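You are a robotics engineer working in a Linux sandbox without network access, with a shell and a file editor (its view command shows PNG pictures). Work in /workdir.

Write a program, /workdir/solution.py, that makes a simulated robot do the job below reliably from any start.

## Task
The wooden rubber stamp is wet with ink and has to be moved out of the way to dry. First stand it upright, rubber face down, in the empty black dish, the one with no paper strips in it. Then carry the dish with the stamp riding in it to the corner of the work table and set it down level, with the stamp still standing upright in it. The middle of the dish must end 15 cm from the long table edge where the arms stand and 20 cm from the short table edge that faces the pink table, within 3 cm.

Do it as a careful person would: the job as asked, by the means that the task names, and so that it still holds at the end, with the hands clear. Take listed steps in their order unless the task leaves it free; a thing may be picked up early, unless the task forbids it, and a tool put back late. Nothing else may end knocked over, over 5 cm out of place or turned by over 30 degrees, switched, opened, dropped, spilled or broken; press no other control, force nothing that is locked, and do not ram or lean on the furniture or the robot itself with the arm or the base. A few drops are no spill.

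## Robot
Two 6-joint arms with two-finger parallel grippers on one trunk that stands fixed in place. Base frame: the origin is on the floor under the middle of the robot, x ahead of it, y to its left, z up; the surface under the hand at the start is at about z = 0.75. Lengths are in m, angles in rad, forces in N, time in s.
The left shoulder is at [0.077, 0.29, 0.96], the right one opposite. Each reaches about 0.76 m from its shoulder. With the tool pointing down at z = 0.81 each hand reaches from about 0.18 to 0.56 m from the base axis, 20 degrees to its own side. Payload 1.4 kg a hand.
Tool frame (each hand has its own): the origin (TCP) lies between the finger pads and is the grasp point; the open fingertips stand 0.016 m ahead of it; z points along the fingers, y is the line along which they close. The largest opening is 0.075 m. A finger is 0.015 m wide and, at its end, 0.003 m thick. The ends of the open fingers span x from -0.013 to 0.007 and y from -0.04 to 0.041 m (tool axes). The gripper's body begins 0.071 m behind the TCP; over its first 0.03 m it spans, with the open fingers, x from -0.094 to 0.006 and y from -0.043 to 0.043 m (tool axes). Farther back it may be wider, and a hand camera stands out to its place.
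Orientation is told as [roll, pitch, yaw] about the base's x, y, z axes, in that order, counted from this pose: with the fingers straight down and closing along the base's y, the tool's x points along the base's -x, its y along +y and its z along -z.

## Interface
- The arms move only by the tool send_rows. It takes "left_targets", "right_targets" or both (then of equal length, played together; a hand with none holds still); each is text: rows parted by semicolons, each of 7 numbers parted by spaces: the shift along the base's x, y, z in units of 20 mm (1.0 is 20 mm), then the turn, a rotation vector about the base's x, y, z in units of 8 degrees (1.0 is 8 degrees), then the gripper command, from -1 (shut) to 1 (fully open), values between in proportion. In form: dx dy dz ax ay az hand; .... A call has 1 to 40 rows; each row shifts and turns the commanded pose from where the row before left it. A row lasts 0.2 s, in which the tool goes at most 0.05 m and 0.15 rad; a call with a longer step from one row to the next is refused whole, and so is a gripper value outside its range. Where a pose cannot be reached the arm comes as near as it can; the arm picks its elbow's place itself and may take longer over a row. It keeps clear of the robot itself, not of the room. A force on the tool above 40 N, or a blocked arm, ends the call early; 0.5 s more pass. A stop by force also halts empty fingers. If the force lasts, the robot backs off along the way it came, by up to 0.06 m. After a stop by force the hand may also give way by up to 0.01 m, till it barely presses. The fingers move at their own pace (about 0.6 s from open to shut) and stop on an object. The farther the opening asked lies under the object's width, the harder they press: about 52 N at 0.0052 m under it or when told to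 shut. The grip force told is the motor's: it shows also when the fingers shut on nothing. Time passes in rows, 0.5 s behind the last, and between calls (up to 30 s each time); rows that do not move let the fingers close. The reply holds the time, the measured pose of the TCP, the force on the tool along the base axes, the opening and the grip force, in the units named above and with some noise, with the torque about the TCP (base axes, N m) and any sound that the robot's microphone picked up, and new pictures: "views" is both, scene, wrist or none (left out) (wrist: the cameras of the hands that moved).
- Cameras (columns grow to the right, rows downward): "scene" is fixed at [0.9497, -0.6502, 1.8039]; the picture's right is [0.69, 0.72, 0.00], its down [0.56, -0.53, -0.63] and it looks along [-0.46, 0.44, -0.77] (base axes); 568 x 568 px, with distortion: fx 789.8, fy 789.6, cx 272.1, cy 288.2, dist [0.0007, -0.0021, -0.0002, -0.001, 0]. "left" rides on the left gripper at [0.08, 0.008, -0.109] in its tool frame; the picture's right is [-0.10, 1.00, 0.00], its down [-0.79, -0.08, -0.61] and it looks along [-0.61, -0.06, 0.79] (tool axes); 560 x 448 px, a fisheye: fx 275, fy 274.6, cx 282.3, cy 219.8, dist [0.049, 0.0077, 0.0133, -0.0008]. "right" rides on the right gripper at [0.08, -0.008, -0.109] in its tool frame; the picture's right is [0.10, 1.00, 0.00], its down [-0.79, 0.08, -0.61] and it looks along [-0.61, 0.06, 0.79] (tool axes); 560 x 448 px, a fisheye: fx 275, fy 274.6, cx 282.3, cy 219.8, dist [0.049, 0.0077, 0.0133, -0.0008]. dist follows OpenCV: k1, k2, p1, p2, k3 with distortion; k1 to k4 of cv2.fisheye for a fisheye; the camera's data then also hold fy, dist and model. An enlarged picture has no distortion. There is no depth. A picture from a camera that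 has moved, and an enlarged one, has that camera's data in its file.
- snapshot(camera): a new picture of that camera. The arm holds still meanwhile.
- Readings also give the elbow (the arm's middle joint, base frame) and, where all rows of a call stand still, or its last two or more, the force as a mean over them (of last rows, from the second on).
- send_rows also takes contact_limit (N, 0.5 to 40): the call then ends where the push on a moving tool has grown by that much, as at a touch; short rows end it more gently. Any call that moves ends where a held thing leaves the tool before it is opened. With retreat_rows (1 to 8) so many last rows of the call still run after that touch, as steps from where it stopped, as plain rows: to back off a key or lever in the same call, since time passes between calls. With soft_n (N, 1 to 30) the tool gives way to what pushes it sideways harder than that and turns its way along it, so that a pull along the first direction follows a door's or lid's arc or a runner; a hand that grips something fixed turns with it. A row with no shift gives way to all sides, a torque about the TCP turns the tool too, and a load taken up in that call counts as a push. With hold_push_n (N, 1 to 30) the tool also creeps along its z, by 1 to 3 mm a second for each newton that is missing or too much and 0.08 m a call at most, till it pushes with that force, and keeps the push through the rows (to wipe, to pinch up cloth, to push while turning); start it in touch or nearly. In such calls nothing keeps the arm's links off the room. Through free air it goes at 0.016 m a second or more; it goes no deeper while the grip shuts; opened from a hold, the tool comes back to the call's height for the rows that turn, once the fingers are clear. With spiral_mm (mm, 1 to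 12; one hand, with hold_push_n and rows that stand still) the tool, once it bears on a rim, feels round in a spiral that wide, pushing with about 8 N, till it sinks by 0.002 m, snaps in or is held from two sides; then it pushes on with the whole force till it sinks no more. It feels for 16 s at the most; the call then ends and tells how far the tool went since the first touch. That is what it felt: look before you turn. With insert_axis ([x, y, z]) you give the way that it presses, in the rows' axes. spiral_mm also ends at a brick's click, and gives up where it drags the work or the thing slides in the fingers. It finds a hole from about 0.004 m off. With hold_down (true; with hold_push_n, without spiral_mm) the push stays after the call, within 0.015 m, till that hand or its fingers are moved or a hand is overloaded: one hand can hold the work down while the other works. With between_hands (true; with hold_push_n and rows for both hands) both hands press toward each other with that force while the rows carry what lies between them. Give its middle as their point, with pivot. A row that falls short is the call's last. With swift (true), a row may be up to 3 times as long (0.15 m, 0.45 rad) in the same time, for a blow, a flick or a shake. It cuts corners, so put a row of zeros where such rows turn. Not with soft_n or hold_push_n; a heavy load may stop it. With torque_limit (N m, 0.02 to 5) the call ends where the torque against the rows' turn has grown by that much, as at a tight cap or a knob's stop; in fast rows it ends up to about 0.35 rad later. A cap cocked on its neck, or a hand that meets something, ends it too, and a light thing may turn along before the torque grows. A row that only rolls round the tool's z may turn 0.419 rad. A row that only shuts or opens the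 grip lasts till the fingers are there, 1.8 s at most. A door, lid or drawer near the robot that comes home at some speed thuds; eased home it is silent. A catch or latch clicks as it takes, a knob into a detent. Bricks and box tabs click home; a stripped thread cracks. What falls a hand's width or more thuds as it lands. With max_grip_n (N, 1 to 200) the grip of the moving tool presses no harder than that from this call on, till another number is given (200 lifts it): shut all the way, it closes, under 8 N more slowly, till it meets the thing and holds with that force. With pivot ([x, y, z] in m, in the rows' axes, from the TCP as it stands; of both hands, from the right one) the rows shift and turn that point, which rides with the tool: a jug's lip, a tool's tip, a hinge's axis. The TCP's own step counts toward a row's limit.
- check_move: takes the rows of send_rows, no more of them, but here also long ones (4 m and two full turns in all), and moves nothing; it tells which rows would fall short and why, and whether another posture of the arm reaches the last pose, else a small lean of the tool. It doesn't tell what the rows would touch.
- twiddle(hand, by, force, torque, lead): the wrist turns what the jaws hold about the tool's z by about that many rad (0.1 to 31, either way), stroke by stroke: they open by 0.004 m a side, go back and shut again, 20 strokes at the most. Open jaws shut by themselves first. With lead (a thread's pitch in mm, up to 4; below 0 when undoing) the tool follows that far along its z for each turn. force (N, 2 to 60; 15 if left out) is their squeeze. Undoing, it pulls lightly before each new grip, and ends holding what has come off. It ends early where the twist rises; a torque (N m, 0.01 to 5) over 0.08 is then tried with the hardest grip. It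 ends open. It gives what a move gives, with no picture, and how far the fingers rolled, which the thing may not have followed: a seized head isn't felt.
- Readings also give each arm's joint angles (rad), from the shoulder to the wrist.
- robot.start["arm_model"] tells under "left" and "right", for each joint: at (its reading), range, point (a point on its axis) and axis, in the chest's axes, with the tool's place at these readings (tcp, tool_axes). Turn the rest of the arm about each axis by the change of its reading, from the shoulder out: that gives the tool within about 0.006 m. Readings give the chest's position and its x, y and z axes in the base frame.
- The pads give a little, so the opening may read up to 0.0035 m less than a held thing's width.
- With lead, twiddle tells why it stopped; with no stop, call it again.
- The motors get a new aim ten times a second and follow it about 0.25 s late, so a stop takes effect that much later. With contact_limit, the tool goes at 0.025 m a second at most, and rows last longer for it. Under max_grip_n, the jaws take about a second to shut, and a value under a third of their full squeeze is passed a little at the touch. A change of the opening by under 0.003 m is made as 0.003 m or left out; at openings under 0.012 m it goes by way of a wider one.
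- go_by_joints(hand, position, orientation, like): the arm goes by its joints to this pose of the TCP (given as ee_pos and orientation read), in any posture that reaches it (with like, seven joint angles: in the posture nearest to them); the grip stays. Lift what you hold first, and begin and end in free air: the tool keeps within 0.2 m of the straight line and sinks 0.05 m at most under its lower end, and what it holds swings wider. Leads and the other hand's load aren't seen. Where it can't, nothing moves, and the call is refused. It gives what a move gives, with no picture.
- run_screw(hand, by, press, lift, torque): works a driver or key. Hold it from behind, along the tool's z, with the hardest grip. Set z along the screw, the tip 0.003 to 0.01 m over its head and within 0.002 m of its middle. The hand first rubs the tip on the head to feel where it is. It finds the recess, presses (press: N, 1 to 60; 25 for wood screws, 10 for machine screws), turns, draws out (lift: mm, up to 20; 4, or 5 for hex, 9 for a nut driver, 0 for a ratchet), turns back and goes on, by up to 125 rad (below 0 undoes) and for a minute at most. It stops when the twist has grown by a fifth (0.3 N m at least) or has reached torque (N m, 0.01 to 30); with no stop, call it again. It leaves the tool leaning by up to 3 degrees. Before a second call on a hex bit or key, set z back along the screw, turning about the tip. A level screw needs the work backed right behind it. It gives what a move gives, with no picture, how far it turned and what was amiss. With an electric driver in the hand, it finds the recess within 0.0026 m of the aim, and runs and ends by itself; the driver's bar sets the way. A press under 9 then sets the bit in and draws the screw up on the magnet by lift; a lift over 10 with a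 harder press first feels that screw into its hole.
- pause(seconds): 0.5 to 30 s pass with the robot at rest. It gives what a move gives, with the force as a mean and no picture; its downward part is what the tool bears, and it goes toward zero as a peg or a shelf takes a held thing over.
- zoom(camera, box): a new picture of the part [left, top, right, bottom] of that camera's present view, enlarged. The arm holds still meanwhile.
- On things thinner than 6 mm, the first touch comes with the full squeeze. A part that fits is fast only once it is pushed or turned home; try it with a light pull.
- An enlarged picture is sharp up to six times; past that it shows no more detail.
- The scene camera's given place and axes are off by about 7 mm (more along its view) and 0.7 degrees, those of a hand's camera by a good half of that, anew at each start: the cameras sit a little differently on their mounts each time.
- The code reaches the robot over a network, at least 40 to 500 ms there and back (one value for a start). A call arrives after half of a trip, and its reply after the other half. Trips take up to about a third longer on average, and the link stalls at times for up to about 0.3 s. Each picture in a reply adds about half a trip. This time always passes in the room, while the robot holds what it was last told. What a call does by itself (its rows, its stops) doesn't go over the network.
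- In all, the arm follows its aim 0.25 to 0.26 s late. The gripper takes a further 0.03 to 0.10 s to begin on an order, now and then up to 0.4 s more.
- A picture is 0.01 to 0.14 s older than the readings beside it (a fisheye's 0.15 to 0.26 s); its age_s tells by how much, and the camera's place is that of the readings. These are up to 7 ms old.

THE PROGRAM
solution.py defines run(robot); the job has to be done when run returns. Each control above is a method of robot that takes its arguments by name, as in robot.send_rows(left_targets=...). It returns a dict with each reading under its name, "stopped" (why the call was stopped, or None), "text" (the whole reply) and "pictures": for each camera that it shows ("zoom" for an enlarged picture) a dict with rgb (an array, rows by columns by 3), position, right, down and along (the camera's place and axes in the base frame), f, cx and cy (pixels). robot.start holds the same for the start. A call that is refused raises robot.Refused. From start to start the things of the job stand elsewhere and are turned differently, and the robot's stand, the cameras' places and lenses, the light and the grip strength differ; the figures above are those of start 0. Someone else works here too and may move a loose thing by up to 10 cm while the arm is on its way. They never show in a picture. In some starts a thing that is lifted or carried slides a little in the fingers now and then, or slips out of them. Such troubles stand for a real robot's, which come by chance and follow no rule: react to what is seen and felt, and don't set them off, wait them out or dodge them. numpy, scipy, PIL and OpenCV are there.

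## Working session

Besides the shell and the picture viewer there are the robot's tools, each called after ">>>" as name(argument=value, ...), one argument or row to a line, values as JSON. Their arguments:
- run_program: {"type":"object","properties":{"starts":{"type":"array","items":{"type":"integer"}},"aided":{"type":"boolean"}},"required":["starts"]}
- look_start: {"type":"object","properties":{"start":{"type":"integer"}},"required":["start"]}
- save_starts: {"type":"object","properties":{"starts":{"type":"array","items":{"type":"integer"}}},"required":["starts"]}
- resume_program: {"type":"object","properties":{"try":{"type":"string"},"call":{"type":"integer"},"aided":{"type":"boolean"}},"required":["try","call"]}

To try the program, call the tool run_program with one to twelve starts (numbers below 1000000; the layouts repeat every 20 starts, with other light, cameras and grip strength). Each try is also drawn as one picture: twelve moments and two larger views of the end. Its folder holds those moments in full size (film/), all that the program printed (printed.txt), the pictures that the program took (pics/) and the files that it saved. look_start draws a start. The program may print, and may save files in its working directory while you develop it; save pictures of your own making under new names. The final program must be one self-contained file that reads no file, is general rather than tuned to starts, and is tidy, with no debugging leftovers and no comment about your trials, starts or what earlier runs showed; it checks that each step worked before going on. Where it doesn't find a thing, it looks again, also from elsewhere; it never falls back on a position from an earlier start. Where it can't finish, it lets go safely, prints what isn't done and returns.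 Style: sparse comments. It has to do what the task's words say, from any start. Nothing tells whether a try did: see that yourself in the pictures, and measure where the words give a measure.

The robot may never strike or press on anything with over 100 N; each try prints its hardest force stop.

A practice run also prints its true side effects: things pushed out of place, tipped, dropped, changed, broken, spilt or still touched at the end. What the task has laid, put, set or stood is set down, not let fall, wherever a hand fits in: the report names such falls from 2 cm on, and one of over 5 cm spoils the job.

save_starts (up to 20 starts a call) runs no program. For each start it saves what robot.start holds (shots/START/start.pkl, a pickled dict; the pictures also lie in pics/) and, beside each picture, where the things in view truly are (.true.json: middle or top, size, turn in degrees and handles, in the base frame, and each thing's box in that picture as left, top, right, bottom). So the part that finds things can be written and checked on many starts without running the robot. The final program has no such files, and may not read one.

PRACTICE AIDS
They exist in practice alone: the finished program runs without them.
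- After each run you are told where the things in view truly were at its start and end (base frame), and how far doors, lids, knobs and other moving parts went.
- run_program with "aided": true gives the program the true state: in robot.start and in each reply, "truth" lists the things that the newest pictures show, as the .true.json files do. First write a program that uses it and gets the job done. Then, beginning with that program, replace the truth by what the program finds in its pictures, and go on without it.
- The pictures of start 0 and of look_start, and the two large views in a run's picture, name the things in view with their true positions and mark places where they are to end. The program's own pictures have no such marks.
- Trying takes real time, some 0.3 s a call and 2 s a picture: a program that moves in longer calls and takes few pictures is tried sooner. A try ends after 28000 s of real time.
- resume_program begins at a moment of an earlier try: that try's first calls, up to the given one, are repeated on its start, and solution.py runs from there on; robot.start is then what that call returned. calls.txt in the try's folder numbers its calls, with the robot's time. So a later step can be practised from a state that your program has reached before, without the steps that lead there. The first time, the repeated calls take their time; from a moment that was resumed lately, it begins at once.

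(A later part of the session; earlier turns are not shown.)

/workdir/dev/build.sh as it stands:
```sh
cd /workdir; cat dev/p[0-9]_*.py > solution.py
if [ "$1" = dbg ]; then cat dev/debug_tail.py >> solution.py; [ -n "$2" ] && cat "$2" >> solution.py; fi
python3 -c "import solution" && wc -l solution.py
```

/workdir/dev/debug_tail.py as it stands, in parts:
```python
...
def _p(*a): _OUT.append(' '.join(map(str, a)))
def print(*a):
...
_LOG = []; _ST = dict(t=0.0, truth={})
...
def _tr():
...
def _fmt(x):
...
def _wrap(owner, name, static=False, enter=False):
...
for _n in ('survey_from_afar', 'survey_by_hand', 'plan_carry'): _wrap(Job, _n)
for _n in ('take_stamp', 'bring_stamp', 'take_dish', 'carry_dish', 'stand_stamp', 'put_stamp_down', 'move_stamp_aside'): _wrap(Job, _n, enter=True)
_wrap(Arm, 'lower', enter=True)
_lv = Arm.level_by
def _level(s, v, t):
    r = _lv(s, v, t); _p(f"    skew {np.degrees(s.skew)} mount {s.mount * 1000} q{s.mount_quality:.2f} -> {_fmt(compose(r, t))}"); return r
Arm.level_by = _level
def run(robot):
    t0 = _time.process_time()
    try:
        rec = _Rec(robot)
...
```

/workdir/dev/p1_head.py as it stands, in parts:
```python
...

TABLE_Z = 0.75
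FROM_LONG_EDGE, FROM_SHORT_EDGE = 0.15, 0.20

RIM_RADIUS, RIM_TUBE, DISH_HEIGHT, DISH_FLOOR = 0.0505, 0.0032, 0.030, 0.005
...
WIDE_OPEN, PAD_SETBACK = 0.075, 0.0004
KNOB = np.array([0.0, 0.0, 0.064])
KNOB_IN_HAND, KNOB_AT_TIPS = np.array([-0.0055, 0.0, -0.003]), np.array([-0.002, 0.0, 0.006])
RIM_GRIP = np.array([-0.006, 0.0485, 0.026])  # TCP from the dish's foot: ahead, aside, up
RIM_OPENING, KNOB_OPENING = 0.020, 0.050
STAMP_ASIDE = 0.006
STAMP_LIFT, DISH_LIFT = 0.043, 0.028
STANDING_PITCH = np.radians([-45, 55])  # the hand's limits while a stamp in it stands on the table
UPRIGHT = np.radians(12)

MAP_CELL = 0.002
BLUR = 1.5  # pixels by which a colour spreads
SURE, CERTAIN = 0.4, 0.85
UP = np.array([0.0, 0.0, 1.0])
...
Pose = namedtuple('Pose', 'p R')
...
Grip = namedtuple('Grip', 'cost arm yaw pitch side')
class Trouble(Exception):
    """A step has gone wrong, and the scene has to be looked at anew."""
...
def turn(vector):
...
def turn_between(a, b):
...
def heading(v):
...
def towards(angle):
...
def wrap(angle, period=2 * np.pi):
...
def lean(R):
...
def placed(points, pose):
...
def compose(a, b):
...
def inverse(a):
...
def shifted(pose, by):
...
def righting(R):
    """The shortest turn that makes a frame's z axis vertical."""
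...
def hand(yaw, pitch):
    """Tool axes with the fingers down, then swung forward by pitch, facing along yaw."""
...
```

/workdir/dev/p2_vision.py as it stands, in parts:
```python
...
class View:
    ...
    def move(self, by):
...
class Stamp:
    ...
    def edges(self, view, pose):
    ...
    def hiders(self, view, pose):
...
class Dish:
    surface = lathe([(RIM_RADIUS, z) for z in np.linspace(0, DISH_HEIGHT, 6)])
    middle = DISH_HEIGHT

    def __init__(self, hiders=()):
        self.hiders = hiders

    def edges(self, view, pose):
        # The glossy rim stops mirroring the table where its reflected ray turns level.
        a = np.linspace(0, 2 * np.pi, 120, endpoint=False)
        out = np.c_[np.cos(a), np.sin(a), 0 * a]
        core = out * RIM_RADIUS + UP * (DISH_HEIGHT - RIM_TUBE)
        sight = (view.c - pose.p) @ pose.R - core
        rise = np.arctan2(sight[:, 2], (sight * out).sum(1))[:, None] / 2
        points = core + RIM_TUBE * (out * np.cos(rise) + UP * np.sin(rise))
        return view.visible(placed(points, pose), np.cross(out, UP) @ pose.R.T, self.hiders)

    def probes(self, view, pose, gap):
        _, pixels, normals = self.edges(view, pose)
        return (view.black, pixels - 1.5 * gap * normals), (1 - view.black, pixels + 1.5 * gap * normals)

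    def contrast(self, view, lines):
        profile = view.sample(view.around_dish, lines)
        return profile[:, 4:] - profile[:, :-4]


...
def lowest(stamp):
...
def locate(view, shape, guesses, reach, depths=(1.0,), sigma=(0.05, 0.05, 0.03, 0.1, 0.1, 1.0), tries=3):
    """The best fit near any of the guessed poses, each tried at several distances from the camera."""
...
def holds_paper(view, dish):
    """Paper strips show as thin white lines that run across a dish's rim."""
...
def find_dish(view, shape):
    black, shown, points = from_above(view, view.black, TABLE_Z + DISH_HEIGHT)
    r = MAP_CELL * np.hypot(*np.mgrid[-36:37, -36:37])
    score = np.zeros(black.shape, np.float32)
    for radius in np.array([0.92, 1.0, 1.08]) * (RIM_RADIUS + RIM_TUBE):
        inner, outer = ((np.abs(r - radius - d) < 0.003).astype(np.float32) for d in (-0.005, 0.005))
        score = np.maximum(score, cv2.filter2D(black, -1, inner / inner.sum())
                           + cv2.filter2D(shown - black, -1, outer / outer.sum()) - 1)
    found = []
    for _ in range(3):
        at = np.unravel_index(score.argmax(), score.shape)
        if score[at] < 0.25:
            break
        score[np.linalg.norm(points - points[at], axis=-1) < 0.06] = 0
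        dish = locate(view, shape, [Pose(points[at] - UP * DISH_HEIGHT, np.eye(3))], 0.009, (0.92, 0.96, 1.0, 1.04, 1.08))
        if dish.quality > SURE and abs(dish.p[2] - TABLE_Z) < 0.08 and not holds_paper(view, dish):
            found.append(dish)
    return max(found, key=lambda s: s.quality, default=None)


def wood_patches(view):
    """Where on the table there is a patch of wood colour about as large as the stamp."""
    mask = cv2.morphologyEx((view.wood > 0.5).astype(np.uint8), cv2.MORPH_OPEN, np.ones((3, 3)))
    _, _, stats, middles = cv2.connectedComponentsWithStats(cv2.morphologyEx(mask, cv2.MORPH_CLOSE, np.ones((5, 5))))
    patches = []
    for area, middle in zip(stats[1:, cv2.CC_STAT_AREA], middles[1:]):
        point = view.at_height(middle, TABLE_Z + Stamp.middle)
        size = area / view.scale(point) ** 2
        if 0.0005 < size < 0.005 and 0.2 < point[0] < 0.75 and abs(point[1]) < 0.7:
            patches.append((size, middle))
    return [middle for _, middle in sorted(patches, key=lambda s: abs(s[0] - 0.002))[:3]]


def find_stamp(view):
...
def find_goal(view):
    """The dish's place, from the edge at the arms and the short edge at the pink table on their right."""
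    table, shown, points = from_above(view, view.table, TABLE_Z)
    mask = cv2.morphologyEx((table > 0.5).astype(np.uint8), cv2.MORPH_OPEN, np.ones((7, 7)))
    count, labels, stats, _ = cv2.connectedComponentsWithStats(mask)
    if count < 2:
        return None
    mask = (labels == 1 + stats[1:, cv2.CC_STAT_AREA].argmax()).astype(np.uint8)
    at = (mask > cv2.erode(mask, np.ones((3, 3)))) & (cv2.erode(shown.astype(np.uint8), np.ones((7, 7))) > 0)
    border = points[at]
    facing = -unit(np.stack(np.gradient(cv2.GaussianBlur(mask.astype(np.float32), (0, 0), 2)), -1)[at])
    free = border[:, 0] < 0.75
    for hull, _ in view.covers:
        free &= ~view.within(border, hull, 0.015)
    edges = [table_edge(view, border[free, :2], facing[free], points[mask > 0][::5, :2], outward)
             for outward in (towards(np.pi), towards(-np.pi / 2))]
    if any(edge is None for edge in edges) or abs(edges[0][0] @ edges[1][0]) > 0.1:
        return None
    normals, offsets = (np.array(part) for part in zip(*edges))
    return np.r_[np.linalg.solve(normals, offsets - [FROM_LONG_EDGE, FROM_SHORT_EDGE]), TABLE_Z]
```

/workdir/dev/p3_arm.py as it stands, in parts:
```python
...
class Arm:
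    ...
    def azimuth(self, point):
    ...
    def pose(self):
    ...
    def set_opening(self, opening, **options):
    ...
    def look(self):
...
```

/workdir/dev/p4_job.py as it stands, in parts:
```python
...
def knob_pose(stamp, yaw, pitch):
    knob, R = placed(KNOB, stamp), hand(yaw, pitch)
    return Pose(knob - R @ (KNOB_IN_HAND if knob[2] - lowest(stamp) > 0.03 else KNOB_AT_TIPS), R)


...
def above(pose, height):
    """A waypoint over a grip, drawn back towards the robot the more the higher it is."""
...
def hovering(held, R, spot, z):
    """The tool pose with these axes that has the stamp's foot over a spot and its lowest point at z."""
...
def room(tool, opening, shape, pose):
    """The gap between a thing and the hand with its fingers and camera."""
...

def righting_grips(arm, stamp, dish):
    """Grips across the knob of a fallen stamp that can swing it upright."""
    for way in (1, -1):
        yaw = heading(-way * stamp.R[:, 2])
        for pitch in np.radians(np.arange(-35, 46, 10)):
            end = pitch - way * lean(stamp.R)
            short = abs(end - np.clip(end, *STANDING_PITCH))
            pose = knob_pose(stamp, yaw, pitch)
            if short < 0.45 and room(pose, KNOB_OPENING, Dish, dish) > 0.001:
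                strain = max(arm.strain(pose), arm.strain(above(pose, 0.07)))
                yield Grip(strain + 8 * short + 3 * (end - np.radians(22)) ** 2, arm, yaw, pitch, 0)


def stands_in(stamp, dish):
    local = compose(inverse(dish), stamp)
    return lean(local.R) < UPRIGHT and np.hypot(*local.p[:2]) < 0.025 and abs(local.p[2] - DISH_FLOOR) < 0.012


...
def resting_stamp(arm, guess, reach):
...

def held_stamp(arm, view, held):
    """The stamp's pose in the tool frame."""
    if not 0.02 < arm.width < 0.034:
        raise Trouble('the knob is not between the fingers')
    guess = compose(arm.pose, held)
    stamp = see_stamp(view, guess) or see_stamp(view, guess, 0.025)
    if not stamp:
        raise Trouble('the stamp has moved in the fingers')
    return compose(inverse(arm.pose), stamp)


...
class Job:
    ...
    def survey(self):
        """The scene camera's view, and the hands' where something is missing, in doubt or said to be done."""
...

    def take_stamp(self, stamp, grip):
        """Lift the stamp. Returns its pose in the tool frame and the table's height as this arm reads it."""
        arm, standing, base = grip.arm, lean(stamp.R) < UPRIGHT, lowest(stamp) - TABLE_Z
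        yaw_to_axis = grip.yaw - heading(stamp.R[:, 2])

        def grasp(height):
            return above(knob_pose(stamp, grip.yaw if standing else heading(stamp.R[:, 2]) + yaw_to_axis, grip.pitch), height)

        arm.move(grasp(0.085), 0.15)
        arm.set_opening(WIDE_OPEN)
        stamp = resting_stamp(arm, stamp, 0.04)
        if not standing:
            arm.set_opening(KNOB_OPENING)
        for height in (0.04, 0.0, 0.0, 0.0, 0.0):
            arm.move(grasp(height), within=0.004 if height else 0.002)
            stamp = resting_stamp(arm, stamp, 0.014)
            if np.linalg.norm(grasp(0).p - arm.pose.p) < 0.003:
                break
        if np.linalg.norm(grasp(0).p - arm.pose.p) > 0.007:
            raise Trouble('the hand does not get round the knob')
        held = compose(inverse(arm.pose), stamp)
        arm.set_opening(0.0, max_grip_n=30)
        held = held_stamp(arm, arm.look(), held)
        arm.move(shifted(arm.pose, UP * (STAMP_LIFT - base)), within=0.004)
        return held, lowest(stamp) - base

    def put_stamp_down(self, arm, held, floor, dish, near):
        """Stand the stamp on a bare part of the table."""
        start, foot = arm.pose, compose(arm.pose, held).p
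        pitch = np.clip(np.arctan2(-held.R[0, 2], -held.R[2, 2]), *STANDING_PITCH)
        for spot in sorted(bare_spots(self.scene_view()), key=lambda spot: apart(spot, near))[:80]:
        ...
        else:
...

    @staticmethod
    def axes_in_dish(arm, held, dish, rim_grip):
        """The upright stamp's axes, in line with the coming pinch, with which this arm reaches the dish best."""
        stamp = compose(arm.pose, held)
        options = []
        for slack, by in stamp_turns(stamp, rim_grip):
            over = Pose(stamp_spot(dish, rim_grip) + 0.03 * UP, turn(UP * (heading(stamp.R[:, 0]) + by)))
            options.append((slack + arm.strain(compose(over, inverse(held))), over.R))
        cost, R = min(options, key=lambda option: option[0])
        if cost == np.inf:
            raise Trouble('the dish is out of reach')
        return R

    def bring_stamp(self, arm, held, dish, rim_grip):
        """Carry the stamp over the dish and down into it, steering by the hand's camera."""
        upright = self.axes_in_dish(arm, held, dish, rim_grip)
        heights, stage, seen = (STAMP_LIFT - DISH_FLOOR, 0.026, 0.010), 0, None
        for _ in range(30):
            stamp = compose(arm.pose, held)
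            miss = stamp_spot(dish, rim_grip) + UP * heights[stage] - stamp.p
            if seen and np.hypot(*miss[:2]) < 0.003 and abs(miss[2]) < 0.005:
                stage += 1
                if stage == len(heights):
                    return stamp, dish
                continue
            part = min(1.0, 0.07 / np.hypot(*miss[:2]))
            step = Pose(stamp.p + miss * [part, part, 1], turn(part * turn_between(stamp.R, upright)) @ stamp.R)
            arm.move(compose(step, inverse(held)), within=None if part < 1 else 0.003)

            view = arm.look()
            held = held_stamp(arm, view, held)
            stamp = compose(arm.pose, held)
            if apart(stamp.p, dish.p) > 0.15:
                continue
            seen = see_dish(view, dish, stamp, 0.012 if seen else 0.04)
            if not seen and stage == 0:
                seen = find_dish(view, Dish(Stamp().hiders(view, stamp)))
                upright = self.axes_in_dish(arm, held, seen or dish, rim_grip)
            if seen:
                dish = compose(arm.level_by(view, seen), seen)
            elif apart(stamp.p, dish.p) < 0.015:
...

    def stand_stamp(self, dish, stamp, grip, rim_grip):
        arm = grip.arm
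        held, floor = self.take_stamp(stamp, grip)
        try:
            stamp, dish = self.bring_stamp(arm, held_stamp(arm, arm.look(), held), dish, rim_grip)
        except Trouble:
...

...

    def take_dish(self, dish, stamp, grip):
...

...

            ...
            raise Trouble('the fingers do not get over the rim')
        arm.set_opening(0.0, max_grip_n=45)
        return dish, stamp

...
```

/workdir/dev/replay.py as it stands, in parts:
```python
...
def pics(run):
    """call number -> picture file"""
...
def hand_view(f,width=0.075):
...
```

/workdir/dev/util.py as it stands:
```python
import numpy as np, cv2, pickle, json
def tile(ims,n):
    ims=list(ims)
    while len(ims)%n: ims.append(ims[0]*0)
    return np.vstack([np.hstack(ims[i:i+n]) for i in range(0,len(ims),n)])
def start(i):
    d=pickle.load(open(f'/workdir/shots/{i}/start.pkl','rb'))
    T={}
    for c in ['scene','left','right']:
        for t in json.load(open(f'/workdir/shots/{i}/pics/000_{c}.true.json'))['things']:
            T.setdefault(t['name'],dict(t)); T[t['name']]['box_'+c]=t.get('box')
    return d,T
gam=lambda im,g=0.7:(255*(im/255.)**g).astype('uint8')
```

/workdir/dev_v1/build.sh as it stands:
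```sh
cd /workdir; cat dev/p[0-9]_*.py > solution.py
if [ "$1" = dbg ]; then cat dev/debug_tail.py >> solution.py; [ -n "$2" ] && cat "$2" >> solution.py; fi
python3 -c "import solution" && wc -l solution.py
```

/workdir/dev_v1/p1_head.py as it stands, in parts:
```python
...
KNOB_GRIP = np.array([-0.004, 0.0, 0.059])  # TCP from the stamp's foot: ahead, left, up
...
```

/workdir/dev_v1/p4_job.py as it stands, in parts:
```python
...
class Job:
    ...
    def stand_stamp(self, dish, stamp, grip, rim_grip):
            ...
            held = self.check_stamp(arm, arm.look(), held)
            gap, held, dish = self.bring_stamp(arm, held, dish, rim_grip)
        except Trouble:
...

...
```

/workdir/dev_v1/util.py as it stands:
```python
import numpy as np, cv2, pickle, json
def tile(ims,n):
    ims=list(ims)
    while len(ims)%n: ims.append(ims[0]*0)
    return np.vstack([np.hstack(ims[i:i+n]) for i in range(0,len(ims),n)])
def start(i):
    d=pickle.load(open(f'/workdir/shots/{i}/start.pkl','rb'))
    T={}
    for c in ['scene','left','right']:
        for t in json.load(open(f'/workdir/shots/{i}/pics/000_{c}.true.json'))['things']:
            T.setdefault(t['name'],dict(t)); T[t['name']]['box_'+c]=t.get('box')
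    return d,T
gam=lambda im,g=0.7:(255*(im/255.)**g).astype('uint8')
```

```bash
cd /workdir; cat > /tmp/a.py <<'E'
exec(open('/workdir/dev/lib.py').read())
from collections import defaultdict
D=defaultdict(list)
for i in range(80):
    try: T=start(i)[1]
    except Exception: continue
    for k,t in T.items(): D[k].append(t.get('centre') or t.get('top'))
for k,v in D.items():
    v=np.array(v); print(k,len(v),v.min(0),v.max(0))
E
python3 /tmp/a.py; cat dev/t3.py
```

```text
rubber stamp 80 [0.371 0.101 0.789] [0.577 0.392 0.789]
empty dish 80 [ 0.367 -0.045  0.765] [0.563 0.143 0.765]
work table corner by the pink table 80 [ 0.43 -0.25  0.75] [ 0.53 -0.15  0.75]
metal sheet 4 [0.729 0.012 0.751] [0.729 0.062 0.751]
record card 5 [0.698 0.614 0.751] [0.698 0.664 0.751]
candle jar 1 [0.789 0.149 0.798] [0.789 0.149 0.798]
import sys,time; sys.path.insert(0,'/workdir/dev')
from lib import *
np.set_printoptions(linewidth=200,precision=1,suppress=True)
rat=[];GE=[]
for i in map(int,sys.argv[1:]):
    d,T=start(i); t0=time.time()
    v=View(d['pictures']['scene'])
    D=find_dish(v,Dish()); S=find_stamp(v); G=find_goal(v)
    dt=np.array(T['empty dish']['centre'])+[0,0,.015]; st=np.array(T['rubber stamp']['centre']); gt=np.array(T['work table corner by the pink table']['top'])+[.02,0,0]
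    m=f'{i} '
    if D is not None:
        c=D.p+D.R[:,2]*.03; e=(v.at_height(v.project(c),.78)-dt)[:2]*1000; r=np.linalg.norm(c-v.c)/np.linalg.norm(dt-v.c); rat.append(r)
        m+=f'dish {e} q{D.quality:.2f} ratio {r:.3f} lean {np.degrees(lean(D.R)):.1f}'
    else: m+='NO DISH'; e=0
    if S is not None:
        c=S.p+S.R[:,2]*.039
        m+=f" | stamp {(v.at_height(v.project(c),.789)-st)[:2]*1000-e} yaw {np.degrees(wrap(heading(S.R[:,0])-np.radians(T['rubber stamp']['yaw']),np.pi)):.0f} q{S.quality:.2f} ratio {np.linalg.norm(c-v.c)/np.linalg.norm(st-v.c):.3f} lean {np.degrees(lean(S.R)):.1f}"
    else: m+=' | NO STAMP'
    m+=f' | goal {(G-gt)[:2]*1000-e}' if G is not None else ' | NO GOAL'
    ge=(G-gt)[:2]*1000-e if G is not None else np.full(2,np.nan); GE.append(ge)
    if 'NO' in m or abs(ge).max()>11 or D.quality<0.6 or S.quality<0.75 or lean(D.R)>.08: print(m,round(time.time()-t0,1))
print(np.mean(rat),np.median(rat),np.std(rat))
print(np.nanmean(GE,0),np.nanstd(GE,0))
```

View /workdir/runs/013_start103/film.png

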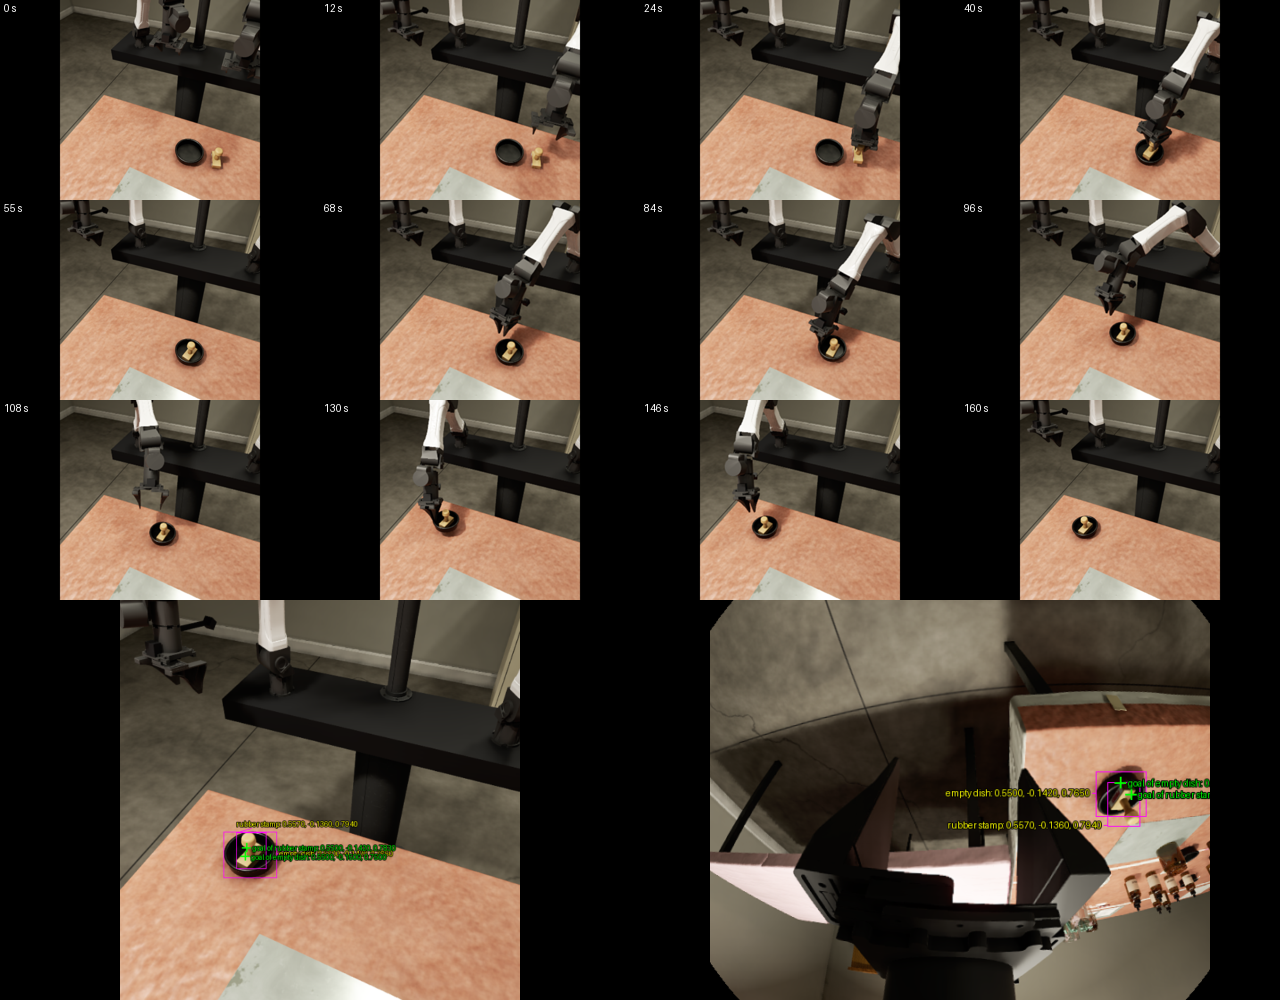

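```bash
cd /workdir; python3 - <<'E'
import re
p='dev/p2_vision.py'; s=open(p).read()
old=s[s.index("    found = []\n    for _ in range(3):\n        at = np.unravel_index"):s.index("def wood_patches")]
new='''    score[points[..., 0] > FARTHEST] = 0
    best, most = None, 0.3
    for _ in range(3):
        at = np.unravel_index(score.argmax(), score.shape)
        if score[at] < 0.25:
            break
        score[np.linalg.norm(points - points[at], axis=-1) < 0.06] = 0
        guess = Pose(points[at] - UP * DISH_HEIGHT, np.eye(3))
        dish = locate(view, shape, [guess], 0.009, np.linspace(0.92, 1.08, 5))
        proof = dish.quality * len(shape.edges(view, dish)[0]) / len(Dish.spokes)
        if dish.quality > SURE and proof > most and abs(dish.p[2] - TABLE_Z) < 0.08 and not holds_paper(view, dish):
            best, most = dish, proof
    return best


'''
s=s.replace(old,new)
s=s.replace('''    middle = DISH_HEIGHT

    def __init__(self, hiders=()):''','''    spokes = np.array([towards(a) for a in np.radians(np.arange(0, 360, 3))])
    middle = DISH_HEIGHT

    def __init__(self, hiders=()):''')
s=s.replace('''        a = np.linspace(0, 2 * np.pi, 120, endpoint=False)
        out = np.c_[np.cos(a), np.sin(a), 0 * a]
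        core''','''        out = self.spokes
        core''')
s=s.replace("0.2 < point[0] < 0.75 and","0.2 < point[0] < FARTHEST and").replace("free = border[:, 0] < 0.75","free = border[:, 0] < FARTHEST")
open(p,'w').write(s)
p='dev/p1_head.py'; s=open(p).read()
s=s.replace("TABLE_Z = 0.75\n","TABLE_Z = 0.75\nFARTHEST = 0.75  # how far ahead the things of the job are looked for\n").replace("0.043, 0.028","0.043, 0.022")
open(p,'w').write(s)
E
cat > /tmp/a.py <<'E'
exec(open('/workdir/dev/replay.py').read())
for r,n in (('013_start100',86),('013_start109',98),('013_start109',141),('013_start109',147)):
    v=hand_view(pics(r)[n]); st=find_stamp(v)
    d=find_dish(v,Dish(Stamp().hiders(v,st))); print(d.p.round(3))
E
python3 /tmp/a.py; grep -H PREPARED runs/012*/debug.txt | cut -c1-200
```

```text
[ 0.441 -0.257  0.745]
[ 0.481 -0.228  0.751]
[ 0.501 -0.206  0.751]
[ 0.5   -0.204  0.749]
runs/012_start40/debug.txt:!! #24 PREPARED rim stamp=[0.454, 0.06, 0.765]y-163t90 dish=[0.481, -0.045, 0.765]y-94t0
runs/012_start41/debug.txt:!! #16 PREPARED table stamp=[0.474, 0.13, 0.765]y-69t90 dish=[0.529, -0.001, 0.765]y174t0
runs/012_start42/debug.txt:!! #50 PREPARED dish stamp=[0.399, 0.021, 0.784]y-144t63 dish=[0.376, 0.053, 0.765]y-97t0
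runs/012_start45/debug.txt:!! #28 PREPARED rim stamp=[0.526, 0.015, 0.787]y-33t88 dish=[0.495, 0.046, 0.765]y-7t0
runs/012_start47/debug.txt:!! #56 PREPARED dish stamp=[0.431, 0.041, 0.784]y34t64 dish=[0.41, 0.073, 0.765]y172t0
runs/012_start48/debug.txt:!! #18 PREPARED table stamp=[0.449, 0.131, 0.765]y22t90 dish=[0.367, 0.027, 0.765]y119t0
```

```bash
cd /workdir; cat > dev/x2.py <<'E'

def _run(robot):
    J = Job(robot); dish, stamp, goal = J.survey()
    arm = J.left
    yaw = arm.azimuth(stamp.p) + wrap(heading(stamp.R[:, 2]) - arm.azimuth(stamp.p), np.pi)
    pitch = 0.15
    rel = yaw - heading(stamp.R[:, 2])
    g = lambda h: above(knob_pose(stamp, heading(stamp.R[:, 2]) + rel, pitch), h)
    arm.move(g(0.085), 0.15); arm.set_opening(WIDE_OPEN)
    stamp = resting_stamp(arm, stamp, 0.04)
    for h in (0.04, 0.02):
        arm.move(g(h), within=0.003); stamp = resting_stamp(arm, stamp, 0.014)
    arm.set_opening(KNOB_OPENING)
    arm.move(g(0.002), within=0.003)
    arm.set_opening(0.0, max_grip_n=FORCE); arm.set_opening(0.0)
    print('grip', arm.width, arm.reading['left_grasp_force'], _tr())
    for k in range(7):
        arm.move(shifted(arm.pose, UP * 0.012), 0.02)
        arm.look(); print(arm.pose.p * 1000, arm.width, arm.reading['left_grasp_force'], _tr())
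    for f in (2, 1.5, 1):
        arm.set_opening(0.0, max_grip_n=f); arm.set_opening(0.0); arm.look(); print(f, arm.width, arm.reading['left_grasp_force'], _tr())
FORCE = 3
E
sed -i 's/^def run(robot):\n    t0/XX/' dev/debug_tail.py; sh dev/build.sh dbg dev/x2.py
```

```text
1293 solution.py
```

>>> resume_program(
  try="012_start41",
  call=16,
  aided=true,
)

```text
start 41: the program ran to its end; ended at 68 s after 38 calls; force stops 0; side effects: stamp tipped; stamp is still touched; picture: runs/014_start41/film.png
truly, at the start (base frame, m): rubber stamp middle [0.523, 0.149, 0.789], turned -69.0 degrees; empty dish middle [0.529, -0.001, 0.765], turned 174.0 degrees; work table corner by the pink table top [0.53, -0.2, 0.75], turned -90.0 degrees
truly, at the end (base frame, m): rubber stamp middle [0.46, 0.131, 0.818], turned -72.0 degrees; empty dish middle [0.529, -0.001, 0.765], turned 174.0 degrees; work table corner by the pink table top [0.53, -0.2, 0.75], turned -90.0 degrees; metal sheet middle [0.829, 0.062, 0.751], turned -93.0 degrees
truly, parts that move: spray button slides from 0 (shut) to 4 (open) mm: -0 at the start, -0 to -0 on the way, -0 at the end
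#15 grip 0.0289 5.8 stamp=[0.474, 0.131, 0.765]y-71t90 dish=[0.529, -0.001, 0.765]y174t0
#17 [444.8 126.2 769.6] 0.0289 5.2 stamp=[0.47, 0.133, 0.765]y-71t90 dish=[0.529, -0.001, 0.765]y174t0
#19 [441.6 127.3 779.6] 0.0289 4.9 stamp=[0.467, 0.134, 0.771]y-71t81 dish=[0.529, -0.001, 0.765]y174t0
#21 [442.2 127.6 791.6] 0.0289 5.4 stamp=[0.465, 0.134, 0.778]y-72t67 dish=[0.529, -0.001, 0.765]y174t0
#23 [442.5 127.3 802.4] 0.0289 5.5 stamp=[0.463, 0.133, 0.784]y-72t54 dish=[0.529, -0.001, 0.765]y174t0
#25 [442.9 127.3 814.5] 0.0289 5.4 stamp=[0.46, 0.131, 0.792]y-72t41 dish=[0.529, -0.001, 0.765]y174t0
#27 [443.3 127.3 828.1] 0.0289 5.1 stamp=[0.46, 0.131, 0.805]y-72t41 dish=[0.529, -0.001, 0.765]y174t0
#29 [443.  127.  840.5] 0.0289 5.6 stamp=[0.46, 0.131, 0.818]y-72t41 dish=[0.529, -0.001, 0.765]y174t0
#32 2 0.0289 5.1 stamp=[0.46, 0.131, 0.818]y-72t41 dish=[0.529, -0.001, 0.765]y174t0
#35 1.5 0.0289 5.2 stamp=[0.46, 0.131, 0.818]y-72t41 dish=[0.529, -0.001, 0.765]y174t0
#38 1 0.0289 5.4 stamp=[0.46, 0.131, 0.818]y-72t40 dish=[0.529, -0.001, 0.765]y174t0
```

```bash
cd /workdir; sed -i 's/^FORCE = 3/FORCE = 1/' dev/x2.py; sh dev/build.sh dbg dev/x2.py
```

```text
1293 solution.py
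```

>>> resume_program(
  try="012_start41",
  call=16,
  aided=true,
)

```text
start 41: the program ran to its end; ended at 74 s after 42 calls; force stops 0; side effects: stamp tipped; stamp is still touched; picture: runs/015_start41/film.png
truly, at the start (base frame, m): rubber stamp middle [0.523, 0.149, 0.789], turned -69.0 degrees; empty dish middle [0.529, -0.001, 0.765], turned 174.0 degrees; work table corner by the pink table top [0.53, -0.2, 0.75], turned -90.0 degrees
truly, at the end (base frame, m): rubber stamp middle [0.467, 0.128, 0.828], turned -74.0 degrees; empty dish middle [0.529, -0.001, 0.765], turned 174.0 degrees; work table corner by the pink table top [0.53, -0.2, 0.75], turned -90.0 degrees; metal sheet middle [0.829, 0.062, 0.751], turned -93.0 degrees; candle jar middle [0.889, 0.149, 0.798], turned -20.0 degrees
#19 grip 0.0289 5.9 stamp=[0.474, 0.131, 0.765]y-71t90 dish=[0.529, -0.001, 0.765]y174t0
#21 [447.1 123.5 778.8] 0.0289 5.4 stamp=[0.474, 0.131, 0.771]y-72t80 dish=[0.529, -0.001, 0.765]y174t0
#23 [446.3 123.8 789.7] 0.0289 5.4 stamp=[0.472, 0.13, 0.777]y-73t68 dish=[0.529, -0.001, 0.765]y174t0
#25 [445.5 124.3 800. ] 0.0289 6.0 stamp=[0.468, 0.13, 0.783]y-73t55 dish=[0.529, -0.001, 0.765]y174t0
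#27 [445.9 123.9 812.8] 0.0289 6.0 stamp=[0.467, 0.128, 0.793]y-73t47 dish=[0.529, -0.001, 0.765]y174t0
#29 [445.2 124.6 822.4] 0.0289 5.4 stamp=[0.466, 0.129, 0.802]y-73t47 dish=[0.529, -0.001, 0.765]y174t0
#31 [445.5 124.2 835.8] 0.0289 5.9 stamp=[0.466, 0.128, 0.816]y-73t47 dish=[0.529, -0.001, 0.765]y174t0
#33 [446.  124.1 846.9] 0.0289 5.8 stamp=[0.467, 0.128, 0.827]y-73t47 dish=[0.529, -0.001, 0.765]y174t0
#36 2 0.0289 6.0 stamp=[0.467, 0.128, 0.827]y-74t47 dish=[0.529, -0.001, 0.765]y174t0
#39 1.5 0.0289 5.8 stamp=[0.467, 0.128, 0.827]y-74t46 dish=[0.529, -0.001, 0.765]y174t0
#42 1 0.0289 5.3 stamp=[0.467, 0.128, 0.828]y-74t46 dish=[0.529, -0.001, 0.765]y174t0
```

```bash
cd /workdir; python3 - <<'E'
p='dev/p1_head.py'; s=open(p).read()
s=s.replace("np.array([-0.002, 0.0, 0.006])","np.array([-0.001, 0.0, 0.008])")
s=s.replace("UPRIGHT = np.radians(12)\n","UPRIGHT = np.radians(12)\nDANGLE = np.radians(44)  # the lean at which the stamp stops swinging down in a light grip\n")
s=s.replace("RIM_OPENING, KNOB_OPENING = 0.020, 0.050\n","RIM_OPENING, KNOB_OPENING = 0.020, 0.046\nLIGHT_GRIP, KNOB_GRIP, RIM_PINCH = 3, 30, 45\n")
open(p,'w').write(s)

p='dev/p4_job.py'; s=open(p).read()
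s=s.replace('''    knob, R = placed(KNOB, stamp), hand(yaw, pitch)
    return Pose(knob - R @ (KNOB_IN_HAND if knob[2] - lowest(stamp) > 0.03 else KNOB_AT_TIPS), R)
''','''    R = hand(yaw, pitch)
    return Pose(placed(KNOB, stamp) - R @ (KNOB_IN_HAND if lean(stamp.R) < UPRIGHT else KNOB_AT_TIPS), R)
''')
old=s[s.index("def righting_grips"):s.index("def stands_in")]
new='''def righting_grips(arm, stamp, dish):
    """Grips across the knob of a fallen stamp that can swing it upright."""
    for way in (1, -1):
        yaw = heading(-way * stamp.R[:, 2])
        for pitch in np.radians(np.arange(-20, 36, 10)):
            pose, end = knob_pose(stamp, yaw, pitch), pitch - way * min(lean(stamp.R), DANGLE)
            if STANDING_PITCH[0] < end < STANDING_PITCH[1]:
                strain = max(arm.strain(pose), arm.strain(shifted(pose, 0.09 * UP)))
                crowding = max(0.0, 0.003 - room(pose, KNOB_OPENING, Dish, dish))
                yield Grip(strain + 200 * crowding + (end - np.radians(22)) ** 2, arm, yaw, pitch, 0)


'''
s=s.replace(old,new)
old=s[s.index("    def take_stamp"):s.index("    def put_stamp_down")]
new='''    @staticmethod
    def reach_for_knob(stamp, grip, heights):
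        """Bring the open hand down to the knob, steering by its camera. Returns the stamp and the grasp."""
        arm, standing = grip.arm, lean(stamp.R) < UPRIGHT
        yaw_to_axis = grip.yaw - heading(stamp.R[:, 2])

        def grasp():
            return knob_pose(stamp, grip.yaw if standing else heading(stamp.R[:, 2]) + yaw_to_axis, grip.pitch)

        arm.move(above(grasp(), 0.085), 0.15)
        arm.set_opening(WIDE_OPEN)
        stamp = resting_stamp(arm, stamp, 0.04)
        for height in heights:
            arm.move(above(grasp(), height), within=0.004 if height else 0.002)
            stamp = resting_stamp(arm, stamp, 0.014)
            if np.linalg.norm(grasp().p - arm.pose.p) < 0.003:
                break
        return stamp, grasp()

    def take_stamp(self, stamp, grip):
        """Lift the standing stamp. Returns its pose in the tool frame and the table's height as this arm reads it."""
        arm, base = grip.arm, lowest(stamp) - TABLE_Z
        stamp, grasp = self.reach_for_knob(stamp, grip, (0.04, 0.0, 0.0, 0.0, 0.0))
        if np.linalg.norm(grasp.p - arm.pose.p) > 0.007:
            raise Trouble('the hand does not get round the knob')
        held = compose(inverse(arm.pose), stamp)
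        arm.set_opening(0.0, max_grip_n=KNOB_GRIP)
        held = held_stamp(arm, arm.look(), held)
        arm.move(shifted(arm.pose, UP * (STAMP_LIFT - base)), within=0.004)
        return held_stamp(arm, arm.look(), held), lowest(stamp) - base

    def take_fallen_stamp(self, stamp, grip):
        """The same for a fallen stamp, which is held lightly at first so that it swings part way down."""
        arm, base = grip.arm, lowest(stamp) - TABLE_Z
        stamp, grasp = self.reach_for_knob(stamp, grip, (0.045, 0.025))
        floor = lowest(stamp) - base
        arm.set_opening(KNOB_OPENING)
        arm.move(grasp, 0.03, within=0.003)
        arm.set_opening(0.0, max_grip_n=LIGHT_GRIP)
        arm.set_opening(0.0)
        check_knob(arm)

        def swung(tilt):
            by = turn_between(np.eye(3), righting(stamp.R)) * max(0.0, 1 - tilt / lean(stamp.R))
            R = arm.pose.R.T @ turn(by) @ stamp.R
            return Pose(KNOB_AT_TIPS - R @ KNOB, R)

        rise = floor + base + 0.01 - lowest(compose(arm.pose, swung(DANGLE)))
        arm.move(shifted(arm.pose, UP * rise), 0.02)
        arm.set_opening(0.0, max_grip_n=KNOB_GRIP)
        check_knob(arm)
        guesses = [compose(arm.pose, swung(DANGLE + off)) for off in (0.0, -0.2, 0.2, -0.4, 0.4)]
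        seen = locate(arm.look(), Stamp(), guesses, 0.006, sigma=(0.01, 0.01, 0.01, 0.1, 0.1, 0.1))
        held = compose(inverse(arm.pose), seen if seen.quality > SURE else guesses[0])
        arm.move(hovering(held, arm.pose.R, compose(arm.pose, held).p, floor + STAMP_LIFT), within=0.004)
        return held, floor

'''
s=s.replace(old,new)
s=s.replace('''def held_stamp(arm, view, held):
    """The stamp's pose in the tool frame."""
    if not 0.02 < arm.width < 0.034:
        raise Trouble('the knob is not between the fingers')
''','''def check_knob(arm):
    if not 0.02 < arm.width < 0.034:
        raise Trouble('the knob is not between the fingers')


def held_stamp(arm, view, held):
    """The stamp's pose in the tool frame."""
    check_knob(arm)
''')
s=s.replace("self.bring_stamp(arm, held_stamp(arm, arm.look(), held), dish, rim_grip)","self.bring_stamp(arm, held, dish, rim_grip)")
s=s.replace('''        held, floor = self.take_stamp(stamp, grip)
        self.put_stamp_down(grip.arm, held_stamp(grip.arm, grip.arm.look(), held), floor, dish, near)
''','''        take = self.take_stamp if lean(stamp.R) < UPRIGHT else self.take_fallen_stamp
        self.put_stamp_down(grip.arm, *take(stamp, grip), dish, near)
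''')
s=s.replace("max_grip_n=45","max_grip_n=RIM_PINCH")
open(p,'w').write(s)
p='dev/debug_tail.py'; s=open(p).read()
s=s.replace("('take_stamp', 'bring_stamp',","('take_stamp', 'take_fallen_stamp', 'bring_stamp',")
s=s.replace("_wrap(Arm, 'lower', enter=True)","""_wrap(Arm, 'lower', enter=True)
_loc = locate
def locate(v, shape, guesses, *a, **k):
    r = _loc(v, shape, guesses, *a, **k)
    if 'sigma' in k:
        _p(f"    dangle #{_ST.get('n', 0)} guess {_fmt(guesses[0])} -> {_fmt(r)} {_tr()}")
        _LOG.append(dict(n=_ST['pic'], kind='see_stamp', c=v.c, R=v.R, guess=tuple(guesses[0]), out=tuple(r), covers=v.covers, truth=dict(_ST['truth'])))
    return r""")
open(p,'w').write(s)
E
sh dev/build.sh dbg
```

```text
1314 solution.py
```

>>> resume_program(
  try="012_start48",
  call=18,
  aided=true,
)

```text
start 48: the program ran to its end; ended at 219 s after 134 calls; force stops 0; side effects: none; picture: runs/016_start48/film.png
truly, at the start (base frame, m): rubber stamp middle [0.429, 0.18, 0.789], turned 22.0 degrees; empty dish middle [0.367, 0.027, 0.765], turned 119.0 degrees; work table corner by the pink table top [0.43, -0.2, 0.75], turned -90.0 degrees
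truly, at the end (base frame, m): rubber stamp middle [0.446, -0.192, 0.794], turned 21.0 degrees; empty dish middle [0.446, -0.195, 0.765], turned 92.0 degrees; work table corner by the pink table top [0.43, -0.2, 0.75], turned -90.0 degrees
truly, parts that move: spray button slides from 0 (shut) to 4 (open) mm: -0 at the start, -0 to -0 on the way, -0 at the end
#134 Done: the stamp stands in the dish, and the dish at the corner.
```

>>> resume_program(
  try="012_start45",
  call=28,
  aided=true,
)

```text
start 45: the program ran to its end; ended at 184 s after 72 calls; force stops 0; side effects: stamp tipped; picture: runs/017_start45/film.png
truly, at the start (base frame, m): rubber stamp middle [0.371, 0.182, 0.789], turned -59.0 degrees; empty dish middle [0.495, 0.046, 0.765], turned -7.0 degrees; work table corner by the pink table top [0.43, -0.25, 0.75], turned -90.0 degrees; metal sheet middle [0.729, 0.012, 0.751], turned -93.0 degrees
truly, at the end (base frame, m): rubber stamp middle [0.526, 0.015, 0.787], turned -33.0 degrees; empty dish middle [0.495, 0.046, 0.765], turned -7.0 degrees; work table corner by the pink table top [0.43, -0.25, 0.75], turned -90.0 degrees
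#7 Looking again: the stamp does not stand in the dish.
#15 Looking again: the stamp does not stand in the dish.
#24 Looking again: no hand can take the stamp.
#31 Looking again: the stamp does not stand in the dish.
#39 Looking again: the stamp does not stand in the dish.
#48 Looking again: no hand can take the stamp.
#55 Looking again: the stamp does not stand in the dish.
#63 Looking again: the stamp does not stand in the dish.
#72 Not done: the stamp is not seen to stand in the dish.
#72 Not done: the dish with the stamp is not seen at the corner.
```

>>> resume_program(
  try="012_start42",
  call=50,
  aided=true,
)

```text
start 42: the program ran to its end; ended at 311 s after 173 calls; force stops 0; side effects: none; picture: runs/018_start42/film.png
truly, at the start (base frame, m): rubber stamp middle [0.487, 0.137, 0.789], turned 169.0 degrees; empty dish middle [0.376, 0.053, 0.765], turned -97.0 degrees; work table corner by the pink table top [0.43, -0.2, 0.75], turned -90.0 degrees
truly, at the end (base frame, m): rubber stamp middle [0.449, -0.207, 0.794], turned -177.0 degrees; empty dish middle [0.448, -0.199, 0.765], turned -139.0 degrees; work table corner by the pink table top [0.43, -0.2, 0.75], turned -90.0 degrees
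truly, parts that move: spray button slides from 0 (shut) to 4 (open) mm: -0 at the start, -0 to -0 on the way, -0 at the end
#173 Done: the stamp stands in the dish, and the dish at the corner.
```

```bash
cd /workdir; for r in 016_start48 018_start42; do grep -v '^      #' runs/$r/debug.txt | awk '/stand_stamp/{exit}1' | cut -c1-260; echo; done; grep -v '^      #' runs/017_start45/debug.txt | head -32 | cut -c1-260
```

```text
    find_stamp #3: [[423.8 165.5 777.5] y22 t[53.  21.8] q1.00] 
    survey_from_afar #3: ([[347.9  30.1 750. ] y0 t[0. 0.]], [[414.6 172.5 765.4] y22 t[53.  21.8]], [ 427.3 -199.9  750. ]) stamp=[0.449, 0.131, 0.765]y22t90 dish=[0.367, 0.027, 0.765]y119t0
    plan_carry #3: (Grip(0.02 right y49 p25 s1), [ 427.3 -199.9  750. ], 0.2618) 
> move_stamp_aside #3 [[347.9  30.1 750. ] y0 t[0. 0.]] [[414.6 172.5 765.4] y22 t[53.  21.8]] Grip(0.70 left y-68 p10 s0) [414.6 172.5 765.4]
> take_fallen_stamp #3 [[414.6 172.5 765.4] y22 t[53.  21.8]] Grip(0.70 left y-68 p10 s0)
    see_stamp #6: [[432.1 168.6 761.6] y22 t[53.3 21.1] q1.00] stamp=[0.449, 0.131, 0.765]y22t90 dish=[0.367, 0.027, 0.765]y119t0
    see_stamp #8: [[433.4 167.4 765.3] y22 t[53.3 21.1] q1.00] stamp=[0.449, 0.131, 0.765]y22t90 dish=[0.367, 0.027, 0.765]y119t0
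    see_stamp #10: [[433.6 167.2 766.1] y22 t[53.3 21. ] q1.00] stamp=[0.449, 0.131, 0.765]y22t90 dish=[0.367, 0.027, 0.765]y119t0
    dangle #17 guess [[435.7 151.8 754.9] y21 t[37.  14.6]] -> [[428.5 170.  791.9] y26 t[49.2 20.8] q0.79] stamp=[0.441, 0.134, 0.796]y22t80 dish=[0.367, 0.027, 0.765]y119t0
< take_fallen_stamp #18: ([[63.7  0.1  7.3] y87 t[ -0.9 -55.9]], 0.7493) 
> put_stamp_down #18 [[63.7  0.1  7.3] y87 t[ -0.9 -55.9]] 0.7493 [[347.9  30.1 750. ] y0 t[0. 0.]] [414.6 172.5 765.4]
> lower #26 0.0140
< lower #37: None 
< put_stamp_down #39: None 
< move_stamp_aside #39: None 
    find_stamp #44: [[520.9 202.1 764.5] y70 t[0.9 1.2] q0.98] 
    survey_from_afar #44: ([[347.9  30.1 750. ] y0 t[0. 0.]], [[511.7 211.8 750.6] y70 t[0.9 1.2]], [ 427.4 -199.9  750. ]) stamp=[0.531, 0.204, 0.789]y70t0 dish=[0.367, 0.027, 0.765]y119t0
    plan_carry #44: (Grip(0.02 right y49 p25 s1), [ 427.4 -199.9  750. ], 0.2618) 

    find_stamp #2: [[384.   44.9 753.4] y39 t[37.3 32. ] q0.73] 
    survey_from_afar #2: ([[396.5  47.  750. ] y0 t[0. 0.]], [[402.4  36.8 769.1] y39 t[37.3 32. ]], [ 468.2 -191.   750. ]) stamp=[0.399, 0.021, 0.784]y-144t63 dish=[0.376, 0.053, 0.765]y-97t0
    plan_carry #2: (Grip(0.02 right y46 p25 s-1), [ 468.2 -191.   750. ], 0.2618) 
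> move_stamp_aside #2 [[396.5  47.  750. ] y0 t[0. 0.]] [[402.4  36.8 769.1] y39 t[37.3 32. ]] Grip(1.71 left y-49 p10 s0) [402.4  36.8 769.1]
> take_fallen_stamp #2 [[402.4  36.8 769.1] y39 t[37.3 32. ]] Grip(1.71 left y-49 p10 s0)
    see_stamp #5: [[374.7  39.5 771.1] y37 t[42.4 31. ] q0.66] stamp=[0.399, 0.021, 0.784]y-144t63 dish=[0.376, 0.053, 0.765]y-97t0
    see_stamp #7: [[373.3  39.5 768.5] y37 t[41.2 31.7] q0.71] stamp=[0.399, 0.021, 0.784]y-144t63 dish=[0.376, 0.053, 0.765]y-97t0
    see_stamp #9: [[373.1  40.  766.8] y37 t[39.6 30.8] q0.93] stamp=[0.399, 0.021, 0.784]y-144t63 dish=[0.376, 0.053, 0.765]y-97t0
    dangle #20 guess [[380.4  31.7 769.6] y37 t[31.4 24.4]] -> [[375.5  40.9 777.7] y35 t[39.  27.6] q0.72] stamp=[0.397, 0.021, 0.798]y-147t55 dish=[0.376, 0.053, 0.765]y-97t0
< take_fallen_stamp #21: ([[59.2  1.6 36.5] y93 t[  2.  -52.3]], 0.7482) 
> put_stamp_down #21 [[59.2  1.6 36.5] y93 t[  2.  -52.3]] 0.7482 [[396.5  47.  750. ] y0 t[0. 0.]] [402.4  36.8 769.1]
> lower #29 0.0140
< lower #39: None 
< put_stamp_down #41: None 
< move_stamp_aside #41: None 
    find_stamp #46: [[405.  -67.  737.6] y38 t[0.1 0.2] q0.85] 
    survey_from_afar #46: ([[396.5  46.8 750. ] y0 t[0. 0.]], [[419.7 -71.5 750.1] y38 t[0.1 0.2]], [ 468.2 -191.   750. ]) stamp=[0.401, -0.07, 0.789]y-142t0 dish=[0.376, 0.053, 0.765]y-97t0
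    plan_carry #46: (Grip(0.02 right y46 p25 s-1), [ 468.2 -191.   750. ], 0.2618) 

    find_stamp #2: [[520.1  20.5 766.4] y136 t[-0.4  1.8] q0.63] 
    find_stamp #3: [[519.7  21.2 766.3] y135 t[0.3 2.2] q0.64] 
    find_stamp #4: [[476.5  34.8 746.4] y163 t[-7.8  1.2] q0.97] 
    survey_from_afar #4: ([[486.   47.1 750. ] y0 t[0. 0.]], [[487.5  31.8 757.6] y163 t[-7.8  1.2]], [ 436.1 -249.4  750. ]) stamp=[0.526, 0.015, 0.787]y-33t88 dish=[0.495, 0.046, 0.765]y-7t0
    plan_carry #4: (Grip(0.07 right y54 p25 s-1), [ 436.1 -249.4  750. ], 0.2618) 
> carry_dish #4 [[486.   47.1 750. ] y0 t[0. 0.]] [[487.5  31.8 757.6] y163 t[-7.8  1.2]] Grip(0.07 right y54 p25 s-1) [ 436.1 -249.4  750. ] 0.2618
> take_dish #4 [[486.   47.1 750. ] y0 t[0. 0.]] [[487.5  31.8 757.6] y163 t[-7.8  1.2]] Grip(0.07 right y54 p25 s-1)
    see_stamp #7: None stamp=[0.526, 0.015, 0.787]y-33t88 dish=[0.495, 0.046, 0.765]y-7t0
    see_dish #7: [[486.3  47.7 750.7] y0 t[2.  1.7] q0.63] stamp=[0.526, 0.015, 0.787]y-33t88 dish=[0.495, 0.046, 0.765]y-7t0
    skew [-2.6  0.1  0. ] mount [-2.6  6.3  3.2] q0.96 -> [[490.3  42.9 752.4] y0 t[0. 0.]]
!! #7 Looking again: the stamp does not stand in the dish.
    find_stamp #10: [[519.7  20.7 765.2] y132 t[-0.5  1.1] q0.63] 
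    find_stamp #11: [[519.6  20.1 766.7] y136 t[-0.7  2.6] q0.65] 
    find_stamp #12: [[478.6  34.3 747.8] y163 t[-7.7  1.1] q0.98] 
    survey_from_afar #12: ([[486.   47.1 750. ] y0 t[0. 0.]], [[488.3  31.5 757.7] y163 t[-7.7  1.1]], [ 436.1 -249.5  750. ]) stamp=[0.526, 0.015, 0.787]y-33t88 dish=[0.495, 0.046, 0.765]y-7t0
    plan_carry #12: (Grip(0.25 right y24 p35 s-1), [ 436.1 -249.5  750. ], 0.2618) 
> carry_dish #12 [[486.   47.1 750. ] y0 t[0. 0.]] [[488.3  31.5 757.7] y163 t[-7.7  1.1]] Grip(0.25 right y24 p35 s-1) [ 436.1 -249.5  750. ] 0.2618
> take_dish #12 [[486.   47.1 750. ] y0 t[0. 0.]] [[488.3  31.5 757.7] y163 t[-7.7  1.1]] Grip(0.25 right y24 p35 s-1)
    see_stamp #15: None stamp=[0.526, 0.015, 0.787]y-33t88 dish=[0.495, 0.046, 0.765]y-7t0
    see_dish #15: [[491.2  46.4 752.2] y-0 t[ 0.6 -0.3] q0.69] stamp=[0.526, 0.015, 0.787]y-33t88 dish=[0.495, 0.046, 0.765]y-7t0
    skew [-2.8  0.7  0. ] mount [-2.6  6.3  3.2] q0.96 -> [[490.5  45.  752.1] y-0 t[ 0. -0.]]
!! #15 Looking again: the stamp does not stand in the dish.
    find_stamp #18: [[548.5  20.  820.6] y-8 t[ -8.  -53.6] q0.62] 
    find_stamp #19: [[520.4  20.2 767.8] y136 t[-0.3  2.9] q0.66] 
    find_stamp #20: [[479.6  34.  748.4] y163 t[-7.8  0.8] q0.95] 
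    survey_from_afar #20: ([[486.   47.1 750. ] y0 t[0. 0.]], [[488.8  31.4 757.8] y163 t[-7.8  0.8]], [ 436.3 -249.5  750. ]) stamp=[0.526, 0.015, 0.787]y-33t88 dish=[0.495, 0.046, 0.765]y-7t0
    find_stamp #24: [[480.4 -15.9 818.7] y-174 t[ 3.7 54.9] q0.61] 
    skew [ 3.6 -0.4  0. ] mount [-1.8 -0.5 -4. ] q0.98 -> [[489.2  36.5 725.9] y0 t[-0. -0.]]
    survey_by_hand #24: ([[489.2  36.5 750. ] y0 t[-0. -0.]], [[475.9  -6.6 812.2] y175 t[ 2.7 54.4]], [ 432.4 -250.   750. ]) stamp=[0.526, 0.015, 0.787]y-33t88 dish=[0.495, 0.046, 0.765]y-7t0
    plan_carry #24: (Grip(0.03 right y23 p25 s1), [ 439.4 -260.1  750. ], 0.0000) 
!! #24 Looking again: no hand can take the stamp.
    find_stamp #26: [[521.4  20.2 767.9] y136 t[-0.3  2.1] q0.63] 
```

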